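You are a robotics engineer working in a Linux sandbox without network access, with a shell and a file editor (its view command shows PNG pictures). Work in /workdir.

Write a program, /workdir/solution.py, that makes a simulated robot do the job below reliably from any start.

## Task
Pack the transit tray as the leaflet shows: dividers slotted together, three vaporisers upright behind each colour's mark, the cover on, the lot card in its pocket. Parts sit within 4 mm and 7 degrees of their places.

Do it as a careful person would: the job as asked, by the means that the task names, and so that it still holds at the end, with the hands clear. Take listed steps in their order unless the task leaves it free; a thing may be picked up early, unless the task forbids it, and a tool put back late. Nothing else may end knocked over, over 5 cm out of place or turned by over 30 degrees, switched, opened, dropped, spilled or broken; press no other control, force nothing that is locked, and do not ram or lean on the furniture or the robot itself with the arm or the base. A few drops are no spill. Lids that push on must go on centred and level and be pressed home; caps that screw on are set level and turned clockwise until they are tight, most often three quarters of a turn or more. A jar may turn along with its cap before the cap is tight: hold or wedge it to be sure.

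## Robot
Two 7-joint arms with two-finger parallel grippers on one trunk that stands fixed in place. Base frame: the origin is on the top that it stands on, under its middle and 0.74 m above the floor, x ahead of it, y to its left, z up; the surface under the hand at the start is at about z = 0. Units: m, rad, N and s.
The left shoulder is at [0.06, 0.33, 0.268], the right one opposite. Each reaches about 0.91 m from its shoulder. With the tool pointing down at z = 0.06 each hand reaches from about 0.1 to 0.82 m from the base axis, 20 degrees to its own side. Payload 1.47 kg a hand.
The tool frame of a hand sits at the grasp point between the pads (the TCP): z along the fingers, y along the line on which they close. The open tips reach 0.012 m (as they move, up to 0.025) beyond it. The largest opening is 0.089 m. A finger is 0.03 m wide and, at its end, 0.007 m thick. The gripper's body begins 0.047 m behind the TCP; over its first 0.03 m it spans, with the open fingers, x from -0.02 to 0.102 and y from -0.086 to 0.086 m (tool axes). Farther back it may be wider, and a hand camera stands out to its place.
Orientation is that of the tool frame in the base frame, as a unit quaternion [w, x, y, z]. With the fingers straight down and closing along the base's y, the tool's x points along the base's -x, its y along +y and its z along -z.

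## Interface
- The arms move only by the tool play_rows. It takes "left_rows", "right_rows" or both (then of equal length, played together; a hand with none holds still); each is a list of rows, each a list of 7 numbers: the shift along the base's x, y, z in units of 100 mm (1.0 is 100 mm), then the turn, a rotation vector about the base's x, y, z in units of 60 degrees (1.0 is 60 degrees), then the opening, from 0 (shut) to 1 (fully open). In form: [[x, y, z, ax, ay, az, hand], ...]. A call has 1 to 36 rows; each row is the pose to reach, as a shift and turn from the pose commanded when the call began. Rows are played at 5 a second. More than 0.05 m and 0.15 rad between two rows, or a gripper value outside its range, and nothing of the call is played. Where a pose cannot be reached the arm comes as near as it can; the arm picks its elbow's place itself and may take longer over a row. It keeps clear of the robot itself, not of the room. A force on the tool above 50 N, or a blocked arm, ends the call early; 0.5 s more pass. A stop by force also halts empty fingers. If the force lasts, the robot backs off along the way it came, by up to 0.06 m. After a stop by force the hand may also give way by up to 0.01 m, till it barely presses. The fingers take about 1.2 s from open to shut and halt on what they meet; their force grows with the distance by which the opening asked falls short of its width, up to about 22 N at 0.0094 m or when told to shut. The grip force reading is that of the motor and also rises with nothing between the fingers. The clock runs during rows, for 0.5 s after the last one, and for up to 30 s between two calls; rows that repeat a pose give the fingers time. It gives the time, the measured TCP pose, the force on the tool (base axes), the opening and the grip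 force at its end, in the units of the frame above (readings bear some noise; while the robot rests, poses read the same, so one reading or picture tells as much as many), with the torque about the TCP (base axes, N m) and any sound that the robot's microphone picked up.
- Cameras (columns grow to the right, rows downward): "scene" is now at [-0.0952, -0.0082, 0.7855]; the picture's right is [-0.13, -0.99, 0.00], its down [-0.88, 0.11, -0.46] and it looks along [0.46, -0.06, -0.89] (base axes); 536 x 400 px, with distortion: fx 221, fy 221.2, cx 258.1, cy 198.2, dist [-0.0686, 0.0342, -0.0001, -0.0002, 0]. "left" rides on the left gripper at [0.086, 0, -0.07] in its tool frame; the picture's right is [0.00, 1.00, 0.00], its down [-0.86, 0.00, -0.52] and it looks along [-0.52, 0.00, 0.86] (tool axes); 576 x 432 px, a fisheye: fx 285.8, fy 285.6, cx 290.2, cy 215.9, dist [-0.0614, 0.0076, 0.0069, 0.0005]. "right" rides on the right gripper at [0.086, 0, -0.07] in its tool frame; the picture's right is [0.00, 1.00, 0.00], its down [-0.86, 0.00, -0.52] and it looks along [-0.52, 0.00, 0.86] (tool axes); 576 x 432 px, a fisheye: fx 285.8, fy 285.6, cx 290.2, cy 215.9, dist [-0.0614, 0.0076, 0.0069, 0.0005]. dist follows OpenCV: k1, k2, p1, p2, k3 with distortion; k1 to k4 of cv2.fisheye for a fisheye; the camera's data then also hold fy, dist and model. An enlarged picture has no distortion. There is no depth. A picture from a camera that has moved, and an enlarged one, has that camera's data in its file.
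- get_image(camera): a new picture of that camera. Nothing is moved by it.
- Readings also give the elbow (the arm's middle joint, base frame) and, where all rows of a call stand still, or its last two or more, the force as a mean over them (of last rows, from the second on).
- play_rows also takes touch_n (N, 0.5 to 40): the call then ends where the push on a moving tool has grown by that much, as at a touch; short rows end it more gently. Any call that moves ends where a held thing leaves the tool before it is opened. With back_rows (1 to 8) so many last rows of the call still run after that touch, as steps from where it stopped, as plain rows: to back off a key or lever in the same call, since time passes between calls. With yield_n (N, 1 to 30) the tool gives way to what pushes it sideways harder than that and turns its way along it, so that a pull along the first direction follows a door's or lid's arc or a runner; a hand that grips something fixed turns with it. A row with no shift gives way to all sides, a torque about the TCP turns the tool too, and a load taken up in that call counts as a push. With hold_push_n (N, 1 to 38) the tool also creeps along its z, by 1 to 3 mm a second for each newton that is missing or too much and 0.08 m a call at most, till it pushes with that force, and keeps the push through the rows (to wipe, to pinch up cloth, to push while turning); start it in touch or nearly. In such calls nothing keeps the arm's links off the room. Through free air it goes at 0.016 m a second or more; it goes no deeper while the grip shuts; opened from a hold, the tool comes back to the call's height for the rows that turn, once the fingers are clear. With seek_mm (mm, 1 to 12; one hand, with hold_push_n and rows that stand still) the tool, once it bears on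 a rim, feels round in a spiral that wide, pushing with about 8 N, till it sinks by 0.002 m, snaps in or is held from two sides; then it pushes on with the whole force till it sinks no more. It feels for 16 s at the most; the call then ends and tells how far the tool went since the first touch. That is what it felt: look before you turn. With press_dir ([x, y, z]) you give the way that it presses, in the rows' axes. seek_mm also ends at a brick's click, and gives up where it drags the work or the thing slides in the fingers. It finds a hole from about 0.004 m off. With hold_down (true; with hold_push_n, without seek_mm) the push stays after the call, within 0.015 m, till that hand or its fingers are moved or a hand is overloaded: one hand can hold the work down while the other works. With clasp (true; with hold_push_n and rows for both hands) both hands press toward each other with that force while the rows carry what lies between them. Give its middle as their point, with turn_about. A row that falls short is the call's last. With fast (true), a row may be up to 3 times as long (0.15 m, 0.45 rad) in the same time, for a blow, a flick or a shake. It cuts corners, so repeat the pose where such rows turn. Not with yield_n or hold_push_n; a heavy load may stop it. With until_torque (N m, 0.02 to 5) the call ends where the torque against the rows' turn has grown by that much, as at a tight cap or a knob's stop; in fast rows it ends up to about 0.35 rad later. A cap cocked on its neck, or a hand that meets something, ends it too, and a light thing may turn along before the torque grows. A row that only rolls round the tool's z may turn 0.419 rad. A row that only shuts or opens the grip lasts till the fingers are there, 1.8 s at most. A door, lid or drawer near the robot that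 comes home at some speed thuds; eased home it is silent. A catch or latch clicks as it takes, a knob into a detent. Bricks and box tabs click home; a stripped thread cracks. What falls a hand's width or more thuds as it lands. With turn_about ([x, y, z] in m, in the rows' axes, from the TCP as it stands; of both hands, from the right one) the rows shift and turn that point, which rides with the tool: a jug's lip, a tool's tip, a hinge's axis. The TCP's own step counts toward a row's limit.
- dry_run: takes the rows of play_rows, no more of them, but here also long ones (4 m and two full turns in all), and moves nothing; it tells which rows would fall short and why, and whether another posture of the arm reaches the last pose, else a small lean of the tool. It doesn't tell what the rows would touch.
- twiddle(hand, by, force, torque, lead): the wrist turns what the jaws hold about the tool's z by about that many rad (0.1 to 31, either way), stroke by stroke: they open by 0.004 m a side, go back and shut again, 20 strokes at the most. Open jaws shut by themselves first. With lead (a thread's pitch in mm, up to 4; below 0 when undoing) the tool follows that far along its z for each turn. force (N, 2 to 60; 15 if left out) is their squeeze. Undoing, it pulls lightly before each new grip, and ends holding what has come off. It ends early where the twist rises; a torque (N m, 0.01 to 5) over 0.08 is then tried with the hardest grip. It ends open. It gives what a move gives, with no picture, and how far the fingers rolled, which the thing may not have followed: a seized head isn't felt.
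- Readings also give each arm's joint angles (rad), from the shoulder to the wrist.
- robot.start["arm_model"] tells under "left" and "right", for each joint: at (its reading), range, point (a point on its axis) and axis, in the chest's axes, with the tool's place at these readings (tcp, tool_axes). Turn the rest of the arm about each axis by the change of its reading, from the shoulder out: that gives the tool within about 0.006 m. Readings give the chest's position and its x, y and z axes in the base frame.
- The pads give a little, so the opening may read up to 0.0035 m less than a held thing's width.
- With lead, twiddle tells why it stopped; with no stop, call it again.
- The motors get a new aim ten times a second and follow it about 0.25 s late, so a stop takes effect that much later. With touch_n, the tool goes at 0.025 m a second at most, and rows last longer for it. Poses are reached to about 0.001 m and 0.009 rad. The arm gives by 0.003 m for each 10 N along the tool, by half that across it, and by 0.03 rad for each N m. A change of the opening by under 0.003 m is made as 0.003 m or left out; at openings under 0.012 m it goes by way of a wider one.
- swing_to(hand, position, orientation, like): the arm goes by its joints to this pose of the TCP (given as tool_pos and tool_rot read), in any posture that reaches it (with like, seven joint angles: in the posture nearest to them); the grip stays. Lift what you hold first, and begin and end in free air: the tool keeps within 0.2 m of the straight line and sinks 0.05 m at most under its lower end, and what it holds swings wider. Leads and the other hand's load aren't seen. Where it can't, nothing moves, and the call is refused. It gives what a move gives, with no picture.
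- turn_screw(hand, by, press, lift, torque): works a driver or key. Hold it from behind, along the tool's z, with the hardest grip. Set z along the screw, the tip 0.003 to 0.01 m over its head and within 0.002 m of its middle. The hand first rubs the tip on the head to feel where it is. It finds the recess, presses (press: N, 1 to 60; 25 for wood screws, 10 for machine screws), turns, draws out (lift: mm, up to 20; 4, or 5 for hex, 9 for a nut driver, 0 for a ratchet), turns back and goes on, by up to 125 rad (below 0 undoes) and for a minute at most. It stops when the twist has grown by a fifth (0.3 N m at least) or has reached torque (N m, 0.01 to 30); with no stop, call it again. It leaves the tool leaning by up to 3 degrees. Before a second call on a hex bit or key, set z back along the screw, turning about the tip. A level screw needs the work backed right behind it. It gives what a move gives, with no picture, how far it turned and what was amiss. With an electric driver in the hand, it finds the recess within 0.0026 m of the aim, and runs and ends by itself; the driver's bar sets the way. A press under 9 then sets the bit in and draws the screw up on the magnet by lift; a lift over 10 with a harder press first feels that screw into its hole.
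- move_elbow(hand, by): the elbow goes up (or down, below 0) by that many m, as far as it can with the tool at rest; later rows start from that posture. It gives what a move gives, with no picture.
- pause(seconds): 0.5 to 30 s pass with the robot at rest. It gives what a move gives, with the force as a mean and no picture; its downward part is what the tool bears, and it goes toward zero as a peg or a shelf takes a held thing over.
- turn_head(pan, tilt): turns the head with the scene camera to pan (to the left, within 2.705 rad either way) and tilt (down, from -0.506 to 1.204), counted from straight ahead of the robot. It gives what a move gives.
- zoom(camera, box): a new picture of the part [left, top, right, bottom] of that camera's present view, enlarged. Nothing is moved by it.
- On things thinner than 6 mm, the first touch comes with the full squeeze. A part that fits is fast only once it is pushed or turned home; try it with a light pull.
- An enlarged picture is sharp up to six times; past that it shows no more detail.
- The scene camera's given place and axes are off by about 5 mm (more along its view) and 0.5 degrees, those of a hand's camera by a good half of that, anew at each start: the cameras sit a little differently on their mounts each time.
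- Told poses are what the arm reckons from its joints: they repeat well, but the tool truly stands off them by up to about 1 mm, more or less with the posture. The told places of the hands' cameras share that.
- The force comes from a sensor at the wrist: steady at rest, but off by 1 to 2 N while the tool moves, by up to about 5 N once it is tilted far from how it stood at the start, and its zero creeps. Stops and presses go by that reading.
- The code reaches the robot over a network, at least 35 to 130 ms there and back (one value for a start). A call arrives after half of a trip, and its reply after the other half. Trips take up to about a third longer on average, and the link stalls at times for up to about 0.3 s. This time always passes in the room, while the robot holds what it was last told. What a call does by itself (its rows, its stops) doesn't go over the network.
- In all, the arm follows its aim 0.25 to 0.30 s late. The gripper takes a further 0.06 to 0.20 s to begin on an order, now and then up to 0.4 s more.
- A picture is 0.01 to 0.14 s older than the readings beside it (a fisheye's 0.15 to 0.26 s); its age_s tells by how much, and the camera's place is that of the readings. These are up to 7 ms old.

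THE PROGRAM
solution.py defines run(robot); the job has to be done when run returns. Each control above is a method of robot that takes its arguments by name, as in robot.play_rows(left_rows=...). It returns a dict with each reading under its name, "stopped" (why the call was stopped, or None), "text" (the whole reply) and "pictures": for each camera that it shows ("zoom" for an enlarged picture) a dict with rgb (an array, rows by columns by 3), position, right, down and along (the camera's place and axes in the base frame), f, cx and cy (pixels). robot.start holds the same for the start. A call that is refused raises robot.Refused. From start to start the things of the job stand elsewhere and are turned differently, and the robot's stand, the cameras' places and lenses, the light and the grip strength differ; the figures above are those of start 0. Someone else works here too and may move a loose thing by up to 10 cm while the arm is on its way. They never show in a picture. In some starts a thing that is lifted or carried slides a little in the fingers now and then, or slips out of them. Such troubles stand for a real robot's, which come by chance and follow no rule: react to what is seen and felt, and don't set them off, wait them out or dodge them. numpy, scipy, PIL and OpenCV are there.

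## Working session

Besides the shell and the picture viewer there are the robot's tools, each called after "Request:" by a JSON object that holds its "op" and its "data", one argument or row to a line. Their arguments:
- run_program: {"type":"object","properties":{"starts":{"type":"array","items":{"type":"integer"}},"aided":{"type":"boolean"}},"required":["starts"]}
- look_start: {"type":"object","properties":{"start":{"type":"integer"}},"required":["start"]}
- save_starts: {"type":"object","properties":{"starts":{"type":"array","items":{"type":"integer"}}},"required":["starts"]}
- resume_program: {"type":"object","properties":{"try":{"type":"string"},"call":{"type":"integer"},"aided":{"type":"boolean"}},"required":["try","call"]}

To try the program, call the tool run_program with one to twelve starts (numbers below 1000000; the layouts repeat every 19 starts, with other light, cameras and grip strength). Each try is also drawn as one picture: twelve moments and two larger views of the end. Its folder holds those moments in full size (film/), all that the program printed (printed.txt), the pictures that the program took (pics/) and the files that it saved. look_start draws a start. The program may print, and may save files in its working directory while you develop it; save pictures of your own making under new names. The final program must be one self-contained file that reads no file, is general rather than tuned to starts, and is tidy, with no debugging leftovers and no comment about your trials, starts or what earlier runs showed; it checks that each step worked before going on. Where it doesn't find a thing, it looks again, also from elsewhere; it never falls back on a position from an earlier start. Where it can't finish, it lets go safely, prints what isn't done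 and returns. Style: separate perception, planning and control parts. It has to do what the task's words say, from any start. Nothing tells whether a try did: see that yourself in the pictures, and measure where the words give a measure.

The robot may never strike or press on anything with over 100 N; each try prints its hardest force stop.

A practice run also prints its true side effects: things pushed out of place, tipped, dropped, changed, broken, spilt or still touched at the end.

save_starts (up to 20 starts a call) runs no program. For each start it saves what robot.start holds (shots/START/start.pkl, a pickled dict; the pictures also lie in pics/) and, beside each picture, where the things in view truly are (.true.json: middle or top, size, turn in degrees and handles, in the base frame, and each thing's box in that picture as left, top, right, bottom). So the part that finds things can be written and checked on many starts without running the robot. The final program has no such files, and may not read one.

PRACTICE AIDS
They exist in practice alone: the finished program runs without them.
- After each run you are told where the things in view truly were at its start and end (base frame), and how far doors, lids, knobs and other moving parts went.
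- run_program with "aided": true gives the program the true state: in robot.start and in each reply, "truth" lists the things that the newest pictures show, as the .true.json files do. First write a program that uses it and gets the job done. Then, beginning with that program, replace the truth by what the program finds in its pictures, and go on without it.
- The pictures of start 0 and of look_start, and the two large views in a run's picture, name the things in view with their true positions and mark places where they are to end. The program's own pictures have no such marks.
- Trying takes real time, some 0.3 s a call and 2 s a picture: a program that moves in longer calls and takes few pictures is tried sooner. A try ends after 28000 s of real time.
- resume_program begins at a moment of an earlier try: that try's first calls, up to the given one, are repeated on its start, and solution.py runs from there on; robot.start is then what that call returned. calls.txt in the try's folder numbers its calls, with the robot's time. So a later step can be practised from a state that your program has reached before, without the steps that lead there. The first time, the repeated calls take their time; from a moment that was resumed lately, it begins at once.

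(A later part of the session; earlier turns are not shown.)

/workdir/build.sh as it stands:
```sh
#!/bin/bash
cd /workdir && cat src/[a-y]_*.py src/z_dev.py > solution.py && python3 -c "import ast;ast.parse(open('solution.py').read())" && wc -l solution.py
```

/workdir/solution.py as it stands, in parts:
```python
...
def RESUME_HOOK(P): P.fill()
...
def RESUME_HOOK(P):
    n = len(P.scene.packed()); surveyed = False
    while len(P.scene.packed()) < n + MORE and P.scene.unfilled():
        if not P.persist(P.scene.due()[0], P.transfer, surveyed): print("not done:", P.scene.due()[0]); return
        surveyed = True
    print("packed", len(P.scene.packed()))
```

View /workdir/runs/032_start17/film.png

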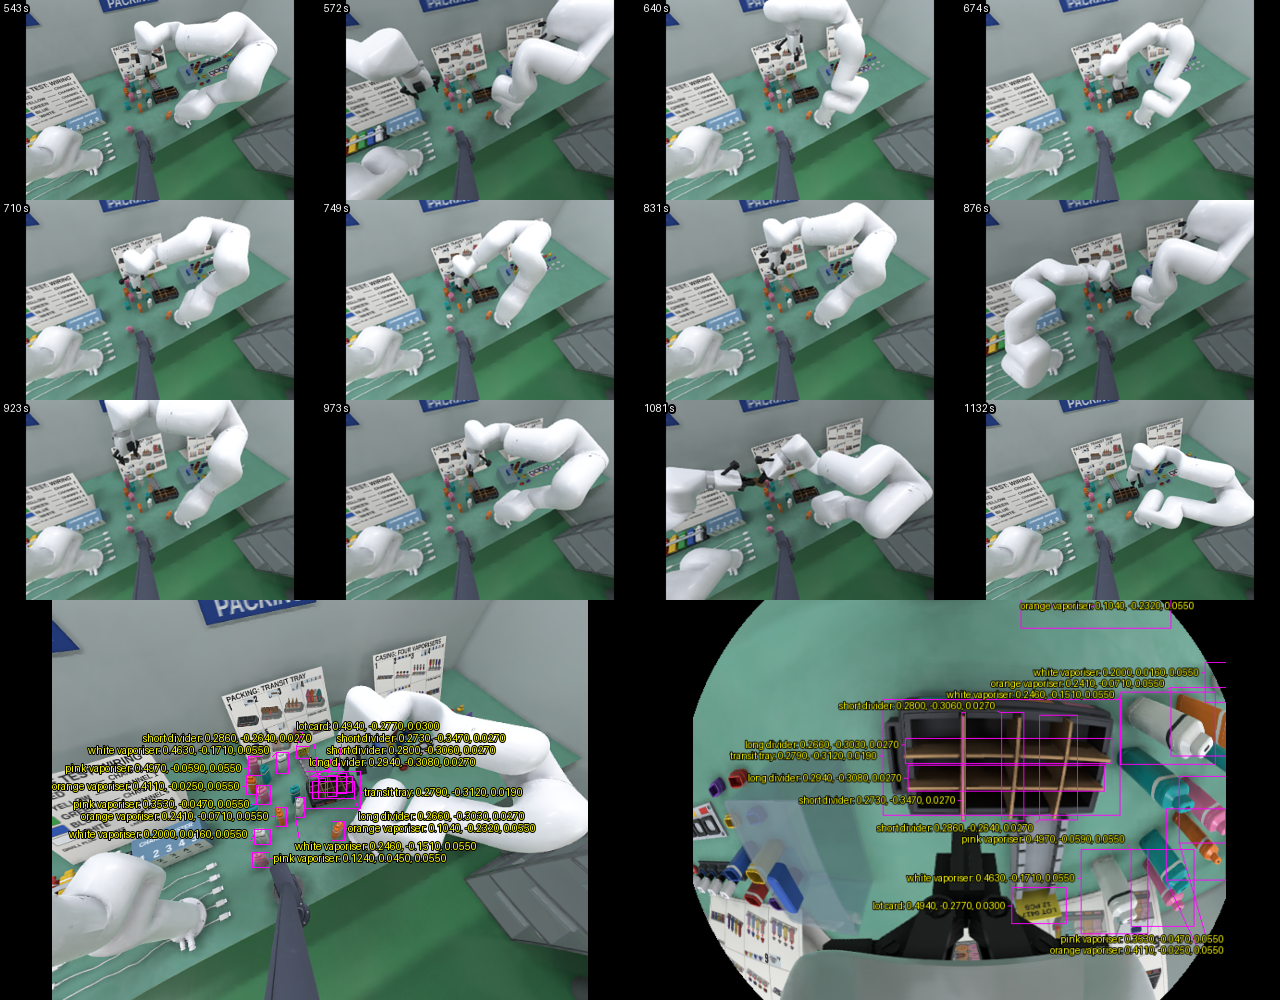

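```bash
cd /workdir && grep -A6 -E "lift .* w (46|52|60)\.0" runs/*/log.txt | grep -E "lift|gripped|exchange|STOP|SETB|seek" | cut -c6-210; sed -n '/^def fingertip/,/^$/p;/^def hand_blocks/,/^$/p' src/b_shapes.py; grep -n "FINGERTIP\b.*=" src/b_shapes.py
```

```text
021_start0/log.txt:[ 333  548.2] lift left 0.0 cost 5.2 w 46.0 at [399.6 -42.   64.9] z 42 tilt 0 tips [38.6 -2.7 23. ] dir [-0. -1.  0.]
021_start0/log.txt-[ 341  563.9] gripped 46.0 21.7 [ 0.  -0.2  0.1]
021_start0/log.txt-[ 344  569.9] exchange cost 0.0 w 2.6 tips [ 0. -0. 29.] dir [ 0. -0. -1.] giver [329.   18.6 325.6] [-0.  -0.7 -0.7] taker [-0.   0.7 -0.7]
021_start0/log.txt-[ 360  587.4] seek  short divider 3 mid [288.4   3.1 312.8] z [0.06, -0.7, 0.71] from guess 1 mm 0 deg q 0.95 ('TRUE', [0.6, -0.1, 0.2], 'tilt', 45, 'vs 45')
021_start0/log.txt-[ 364  597.8] gripped 2.3 [0.3 0.6 0.2] [ 0.2 -0.1  1.1]
027_start15/log.txt:[ 209  350.4] lift right 0.0 cost 7.5 w 46.0 gape 46.0 at [ 351.1 -319.4   49.3] z 23 tilt 0 tips [-38.6   2.7  23. ] dir [0. 1. 0.]
027_start15/log.txt-[ 213  359.6] gripped 46.1 27.0 [0.  0.5 3.5]
027_start15/log.txt-[ 216  365.4] exchange cost 3.1 w 2.6 tips [ 0.  0. 21.] dir [0. 0. 1.] giver [329.1 -17.2 327. ] [-0.   0.7 -0.7] taker [-0.  -0.7 -0.7]
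027_start15/log.txt-[ 232  383.8] seek  short divider 3 mid [289.4  -1.8 313.1] z [-0.05, -0.71, -0.71] from guess 1 mm 0 deg q 0.93 ('TRUE', [-0.4, -0.2, 0.9], 'tilt', 135, 'vs 135')
027_start15/log.txt-[ 236  394.1] gripped 2.4 [ 0.  -0.6  0.4] [ 0.1 -0.2 -1.1]
027_start15/log.txt-[ 239  399.9] exchange cost 0.8 w 2.6 tips [ 0. -0. 29.] dir [ 0. -0. -1.] giver [310.   28.7 330. ] [ 0. -1.  0.] taker [ 0.  1. -0.]
027_start15/log.txt:[1150 1974.6] lift right 0.0 cost 11.6 w 60.0 gape 60.0 at [ 355.  -356.1  -52.2] z 21 tilt 0 tips [ 0.   4.9 45. ] dir [0. 1. 0.]
027_start15/log.txt-[1154 1983.8] gripped 60.0 26.5 [0.8 1.2 3.7]
027_start15/log.txt-[1157 1989.7] exchange cost 3.1 w 2.4 tips [-16.   0.  21.] dir [0. 0. 1.] giver [302.  -24.2 319.8] [ 0.   0.7 -0.7] taker [ 0.  -0.7 -0.7]
027_start15/log.txt-[1173 2006.5] seek  lot card 3 mid [302.6   4.3 318.7] z [-0.0, -0.71, -0.7] from guess 1 mm 1 deg q 0.97 ('TRUE', [0.4, -0.3, 0.3], 'tilt', 135, 'vs 135')
027_start15/log.txt-[1177 2016.5] gripped 2.4 [-1.  -0.5  1.1] [ 0.8 -0.1 -0.5]
027_start15/log.txt-[1180 2023.8] exchange cost 0.8 w 2.4 tips [ 0.  0. 45.] dir [ 0.  0. -1.] giver [310.   36.7 322. ] [-0. -1.  0.] taker [-0.  1. -0.]
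027_start21/log.txt:[1014 1773.7] lift right 0.0 cost 3.9 w 60.0 gape 60.0 at [ 477.4 -102.7 -117.6] z 36 tilt 20 tips [ 0.  10.2 45. ] dir [0. 1. 0.]
027_start21/log.txt-[1019 1784.5] gripped 59.9 27.7 [ 1.  -1.5  1.9]
027_start21/log.txt-[1022 1790.3] exchange cost 0.6 w 2.4 tips [ 0. -0. 45.] dir [ 0. -0. -1.] giver [310.  -13.8 326.4] [ 0.   0.7 -0.7] taker [ 0.  -0.7 -0.7]
027_start21/log.txt-[1034 1802.0] seek  lot card 2 mid [309.7 -15.1 297. ] z [-0.01, 0.7, 0.72] from guess 6 mm 180 deg q 0.88 ('TRUE', [0.3, 0.1, 0.0], 'tilt', 44, 'vs 44')
027_start21/log.txt-[1036 1806.7] exchange cost 0.8 w 2.4 tips [ 0. -0. 45.] dir [ 0. -0. -1.] giver [317.1 -12.9 329.2] [-0.3  0.6 -0.7] taker [ 0.3 -0.6 -0.7]
027_start21/log.txt-[1048 1819.5] seek  lot card 2 mid [317.  -13.9 300.5] z [-0.34, 0.62, 0.71] from guess 1 mm 0 deg q 0.99 ('TRUE', [0.0, -0.1, -0.5], 'tilt', 45, 'vs 45')
027_start21/log.txt-[1052 1829.7] gripped 2.3 [-0.6 -0.7  0.3] [-0.4  0.9 -0.5]
027_start4/log.txt:[ 320  531.3] lift right 0.0 cost 5.3 w 46.0 gape 46.0 at [427.4 -42.5  70.7] z 69 tilt 51 tips [38.6 -2.7 23. ] dir [-0. -1.  0.]
027_start4/log.txt-[ 324  540.9] gripped 46.0 22.6 [-1.8  0.1  0.1]
027_start4/log.txt-[ 327  546.5] exchange cost 0.8 w 2.6 tips [ 0.  0. 29.] dir [ 0.  0. -1.] giver [284.4  -7.2 325.6] [ 0.4  0.6 -0.7] taker [-0.3 -0.6 -0.7]
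027_start4/log.txt-[ 343  563.8] seek  short divider 3 mid [327.3 -13.8 313.1] z [0.3, 0.64, 0.7] from guess 1 mm 1 deg q 0.88 ('TRUE', [-0.3, -0.2, -0.1], 'tilt', 45, 'vs 45')
027_start4/log.txt-[ 347  574.4] gripped 2.4 [-0.2 -0.3 -0.1] [-0.7 -0.1 -0.1]
027_start5/log.txt:[ 325  532.0] lift left 0.0 cost 3.5 w 46.0 gape 46.0 at [ 451.5  -17.2 -122.3] z 36 tilt 0 tips [38.6  8.  23. ] dir [0. 1. 0.]
027_start5/log.txt-[ 329  542.8] gripped 46.1 26.9 [-0.8  0.3 -0.2]
027_start5/log.txt-[ 332  548.6] exchange cost 0.0 w 2.6 tips [ 0.  0. 29.] dir [ 0.  0. -1.] giver [290.4  16.8 326.4] [-0.  -0.7 -0.7] taker [-0.   0.7 -0.7]
027_start5/log.txt-[ 348  565.5] seek  short divider 3 mid [329.7   4.5 310.4] z [0.05, -0.71, 0.71] from guess 2 mm 3 deg q 0.92 ('TRUE', [0.3, 0.5, -0.4], 'tilt', 45, 'vs 45')
027_start5/log.txt-[ 352  575.9] gripped 2.4 [0.4 0.2 0.3] [-0.6  0.6  0.8]
028_start0/log.txt:[ 152  258.0] lift left 0.0 cost 4.8 w 46.0 gape 46.0 at [ 293.1 -122.1  -91. ] z 56 tilt 1 tips [62.9 -8.  23. ] dir [-0. -1.  0.]
028_start0/log.txt-[ 156  270.7] gripped 46.0 21.5 [ 0.2 -0.1  0.6]
028_start0/log.txt-[ 159  276.4] exchange cost 0.5 w 2.6 tips [ 0. -0. 20.] dir [ 0. -0. -1.] giver [341.3  13.6 326. ] [-0.  -0.7 -0.7] taker [-0.   0.7 -0.7]
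028_start0/log.txt-[ 175  293.0] seek  long divider 3 mid [276.7   2.1 318.6] z [0.05, -0.69, 0.72] from guess 1 mm 1 deg q 0.87 ('TRUE', [0.3, -0.1, 0.4], 'tilt', 44, 'vs 44')
028_start0/log.txt-[ 179  303.7] gripped 2.3 [ 0.  -0.2  0.1] [0.  0.  0.5]
028_start14/log.txt:[ 714 1375.8] lift right 0.0 cost 8.0 w 46.0 gape 46.0 at [ 435.6 -289.1  -90.2] z 38 tilt 1 tips [-7.7  8.  23. ] dir [0. 1. 0.]
028_start14/log.txt-[ 718 1389.8] gripped 46.1 21.8 [ 0.  -1.1 -1.5]
028_start14/log.txt-[ 721 1395.8] exchange cost 3.1 w 2.6 tips [-25.1   0.   16.7] dir [0.9 0.  0.4] giver [309.8 -21.2 320.6] [ 0.   0.7 -0.7] taker [ 0.  -0.7 -0.7]
028_start14/log.txt-[ 737 1413.3] seek  short divider 3 mid [307.1 -13.7 304.4] z [0.93, -0.26, -0.25] from guess 1 mm 1 deg q 0.75 ('TRUE', [0.9, -1.3, -0.4], 'tilt', 105, 'vs 104')
028_start14/log.txt-[ 743 1430.8] SETBACK the fingers missed it
028_start14/log.txt-[ 803 1539.6] seek  short divider 4 mid [ 434.9 -296.5   21.4] z [1.0, -0.01, 0.0] from guess 9 mm 4 deg q 0.76 ('TRUE', [2.1, -0.5, 0.6], 'tilt', 90, 'vs 90')
028_start14/log.txt:[ 883 1658.0] lift right 0.0 cost 8.4 w 46.0 gape 46.0 at [ 434.3 -335.1   89.3] z 43 tilt 0 tips [38.6  2.7 23. ] dir [0. 1. 0.]
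028_start14/log.txt-[ 887 1671.8] gripped 46.1 21.3 [ 0.  -1.2 -1.8]
028_start14/log.txt-[ 890 1677.8] exchange cost 3.1 w 2.6 tips [-31.6   0.   21. ] dir [0. 0. 1.] giver [274.9 -17.2 330.8] [-0.   0.7 -0.7] taker [-0.  -0.7 -0.7]
028_start14/log.txt-[ 906 1697.2] seek  short divider 3 mid [311.5  -1.4 312.7] z [-0.06, -0.7, -0.71] from guess 1 mm 1 deg q 0.91 ('TRUE', [1.5, -0.6, 0.3], 'tilt', 135, 'vs 135')
028_start14/log.txt-[ 910 1707.4] gripped 2.3 [-0.1 -0.6  1.4] [ 0.5 -1.3 -1. ]
028_start14/log.txt-[ 913 1713.6] exchange cost 0.8 w 2.6 tips [ 0. -0. 29.] dir [ 0. -0. -1.] giver [310.   28.7 314.2] [ 0. -1.  0.] taker [ 0.  1. -0.]
028_start14/log.txt:[1122 2086.4] lift right 0.0 cost 8.9 w 46.0 gape 46.0 at [ 433.6 -327.9   88.9] z 41 tilt 0 tips [-38.6  -2.7  23. ] dir [-0. -1.  0.]
028_start14/log.txt-[1128 2103.9] SETBACK the fingers missed it
028_start14/log.txt-[1182 2192.0] seek  short divider 4 mid [ 440.1 -290.2   19. ] z [1.0, -0.07, -0.03] from guess 2 mm 4 deg q 0.67 ('TRUE', [0.9, 0.2, 0.0], 'tilt', 90, 'vs 92')
028_start14/log.txt:[1187 2207.6] lift right 0.0 cost 10.2 w 46.0 gape 46.0 at [ 443.5 -251.8  -94. ] z 41 tilt 2 tips [38.6 -2.7 23. ] dir [-0. -1.  0.]
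028_start14/log.txt-[1193 2225.1] SETBACK the fingers missed it
028_start14/log.txt-[1247 2315.0] seek  short divider 4 mid [ 414.  -289.1   18.9] z [1.0, 0.01, 0.01] from guess 4 mm 179 deg q 0.84 ('TRUE', [2.0, 0.1, 0.1], 'tilt', 90, 'vs 89')
028_start14/log.txt:[1253 2330.2] lift right 0.0 cost 9.2 w 46.0 gape 46.0 at [ 414.1 -327.6  -89.5] z 41 tilt 1 tips [-38.6  -2.7  23. ] dir [-0. -1.  0.]
028_start14/log.txt-[1259 2348.1] SETBACK the fingers missed it
028_start14/log.txt-[1313 2436.1] seek  short divider 4 mid [ 430.2 -288.1   19. ] z [1.0, 0.05, 0.01] from guess 2 mm 179 deg q 0.82 ('TRUE', [1.8, 0.1, 0.0], 'tilt', 90, 'vs 89')
028_start14/log.txt:[1319 2450.2] lift right 0.0 cost 9.1 w 46.0 gape 46.0 at [ 428.1 -249.6   92.7] z 41 tilt 1 tips [38.6 -2.7 23. ] dir [-0. -1.  0.]
028_start14/log.txt-[1325 2468.1] SETBACK the fingers missed it
028_start14/log.txt-[1379 2560.5] seek  short divider 4 mid [ 442.4 -287.5   19. ] z [1.0, 0.03, 0.0] from guess 2 mm 2 deg q 0.80 ('TRUE', [1.6, -0.5, -0.0], 'tilt', 90, 'vs 90')
028_start14/log.txt:[1384 2569.7] lift right 0.0 cost 8.8 w 46.0 gape 46.0 at [ 443.5 -326.1  -88.3] z 41 tilt 0 tips [38.6  2.7 23. ] dir [0. 1. 0.]
028_start14/log.txt-[1388 2583.6] gripped 46.1 21.1 [-0.3 -1.  -0.3]
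028_start14/log.txt-[1391 2589.6] exchange cost 3.3 w 2.6 tips [-28.9   0.   20.5] dir [0.4 0.  0.9] giver [376.4 -37.6 317.1] [-0.3  0.6 -0.7] taker [ 0.4 -0.6 -0.7]
028_start14/log.txt-[1407 2608.9] seek  short divider 3 mid [394.6   2.6 313.5] z [0.68, -0.37, -0.63] from guess 1 mm 0 deg q 0.85 ('TRUE', [1.4, 0.4, 0.5], 'tilt', 129, 'vs 129')
028_start14/log.txt-[1411 2619.9] gripped 2.3 [ 0.4 -0.3  1.5] [ 0.2 -1.4 -0.7]
028_start14/log.txt-[1414 2628.1] exchange cost 0.8 w 2.6 tips [ 0. -0. 29.] dir [ 0. -0. -1.] giver [310.   31.2 343.4] [ 0.  -1.  -0.2] taker [ 0.   1.  -0.2]
028_start16/log.txt:[ 187  310.3] lift right 0.0 cost 3.0 w 46.0 gape 46.0 at [376.  -93.9  85.4] z 36 tilt 1 tips [80.9  8.  23. ] dir [0. 1. 0.]
028_start16/log.txt-[ 191  324.0] gripped 46.0 27.6 [ 0.1 -0.8 -0.1]
028_start16/log.txt-[ 194  329.9] exchange cost 0.8 w 2.6 tips [ 0. -0. 20.] dir [ 0. -0. -1.] giver [339.  -31.3 331.1] [ 0.4  0.6 -0.7] taker [-0.3 -0.6 -0.7]
028_start16/log.txt-[ 210  346.4] seek  long divider 3 mid [274.7  17.4 313.8] z [0.31, 0.65, 0.7] from guess 0 mm 1 deg q 0.76 ('TRUE', [-0.7, 0.6, 0.2], 'tilt', 46, 'vs 46')
028_start16/log.txt-[ 214  357.3] gripped 2.4 [0.3 0.  0.9] [0.5 1.2 1.5]
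028_start17/log.txt:[ 240  426.4] lift right 0.0 cost 5.1 w 46.0 gape 46.0 at [ 389.9 -316.2  -70.9] z 39 tilt 7 tips [-38.6   2.7  23. ] dir [0. 1. 0.]
028_start17/log.txt-[ 244  440.1] gripped 46.0 27.1 [-0.8 -1.7  3.2]
028_start17/log.txt-[ 247  446.0] exchange cost 0.8 w 2.6 tips [ 0. -0. 29.] dir [ 0. -0. -1.] giver [284.4  -7.2 325.6] [ 0.4  0.6 -0.7] taker [-0.3 -0.6 -0.7]
028_start17/log.txt-[ 248  449.4] STOP swing_to stopped (right hand): the held thing left the tool; the commanded pose is now the measured one
028_start17/log.txt-[ 248  449.4] SETBACK it has slipped from the fingers
028_start3/log.txt:[1109 1946.1] lift right 0.0 cost 8.0 w 52.0 gape 52.0 at [388.4 -19.3  56.8] z 22 tilt 0 tips [23.   3.5 26. ] dir [0. 1. 0.]
028_start3/log.txt-[1113 1960.2] gripped 52.0 27.0 [0.1 0.8 2.3]
028_start3/log.txt-[1114 1961.9] STOP play_rows stopped in row 2 (right hand): the held thing left the tool; the commanded pose is now the measured one
028_start3/log.txt-[1114 1961.9] SETBACK it does not come free
028_start3/log.txt-[1168 2037.5] seek  lot card 4 mid [376.4 -38.2   1.4] z [-0.84, 0.55, 0.0] from guess 1 mm 180 deg q 0.94 ('TRUE', [-0.4, 0.2, -0.4], 'tilt', 90, 'vs 90')
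028_start3/log.txt:[1173 2044.5] lift right 0.0 cost 8.2 w 60.0 gape 60.0 at [392.3 -48.6 -33.3] z 21 tilt 0 tips [0.  4.9 7. ] dir [0. 1. 0.]
028_start3/log.txt-[1177 2058.5] gripped 60.0 26.7 [0.  1.2 2.3]
028_start3/log.txt-[1179 2062.5] STOP play_rows stopped in row 5 (right hand): the held thing left the tool; the commanded pose is now the measured one
028_start3/log.txt-[1179 2062.5] SETBACK the right arm was held up: stopped in row 5 (right hand): the held thing left the tool; the commanded pose is now the measured one
028_start3/log.txt-[1233 2134.5] seek  lot card 4 mid [369.  -48.    1.4] z [-0.72, 0.69, 0.0] from guess 1 mm 3 deg q 0.95 ('TRUE', [-1.0, -0.0, -0.4], 'tilt', 90, 'vs 90')
032_start17/log.txt:[ 413  739.2] lift right 0.0 cost 8.4 w 46.0 gape 46.0 at [ 394.5 -160.2   25.5] z 23 tilt 0 tips [ 7.7 -2.7 23. ] dir [-0. -1.  0.]
032_start17/log.txt-[ 417  754.9] gripped 46.0 26.8 [-1.3  0.3  3.1]
032_start17/log.txt-[ 420  760.8] exchange cost 3.1 w 2.6 tips [-31.6   0.   21. ] dir [0. 0. 1.] giver [329.5 -17.2 326.9] [-0.   0.7 -0.7] taker [-0.  -0.7 -0.7]
032_start17/log.txt-[ 421  763.0] STOP swing_to stopped (right hand): the held thing left the tool; the commanded pose is now the measured one
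032_start17/log.txt-[ 421  763.0] SETBACK it has slipped from the fingers
032_start17/log.txt:[ 480  863.4] lift left 0.0 cost 8.4 w 46.0 gape 46.0 at [ 389.6 -188.  -154.7] z 23 tilt 0 tips [ 7.7 -2.7 23. ] dir [-0. -1.  0.]
032_start17/log.txt-[ 484  877.8] gripped 46.0 27.0 [-0.1 -0.2  3.3]
032_start17/log.txt-[ 487  883.7] exchange cost 7.1 w 2.6 tips [-26.7   0.   18.9] dir [0.7 0.  0.7] giver [379.8  26.1 318.9] [ 0.  -0.7 -0.7] taker [ 0.   0.7 -0.7]
032_start17/log.txt-[ 489  889.4] STOP play_rows stopped in row 17 (left hand): the held thing left the tool; the commanded pose is now the measured one
032_start17/log.txt-[ 489  889.4] SETBACK it has slipped from the fingers
def fingertip(opening):
    """How far the fingers, which swing on links, reach beyond the TCP."""
    return FINGERTIP - 54.7 + np.sqrt(54.7 ** 2 - max(0.0, opening / 2 - 9.4) ** 2)

def hand_blocks(opening):
    """Blocks that enclose the fingers, their links and the palm, in the tool frame."""
    gap, tip = opening / 2, fingertip(opening)
    blocks = [block(24.0, 52.0, (-77, -46))]
    for side in (-1, 1):
        blocks += [block(16.5, sorted((side * gap, side * (gap + 7))), (tip - 43, tip + 0.7)),
                   block(11.0, sorted((side * gap, side * (gap + 13.5))), (tip - 43, tip - 7)),
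                   block(11.0, sorted((side * (gap - 1), side * (gap + 20))), (-50, tip - 41)),
                   block(11.0, sorted((side * gap, side * (gap + 50))), (-75, tip - 52))]
    return blocks

12:FINGERTIP = 24.7                        # beyond the TCP, at narrow openings
```

```bash
cd /workdir && ./build.sh && grep -c "RESUME_HOOK(P)" solution.py; tail -5 solution.py
```

```text
2575 solution.py
2
        else: _run(_Spy(robot))
    except Exception:
        _p(_tb.format_exc()); print(_tb.format_exc().strip().split("\n")[-1])
    _p("end; real %.0f s" % (_tm.time() - t0))
    _pk.dump(_REC, open("rec.pkl", "wb"))
```

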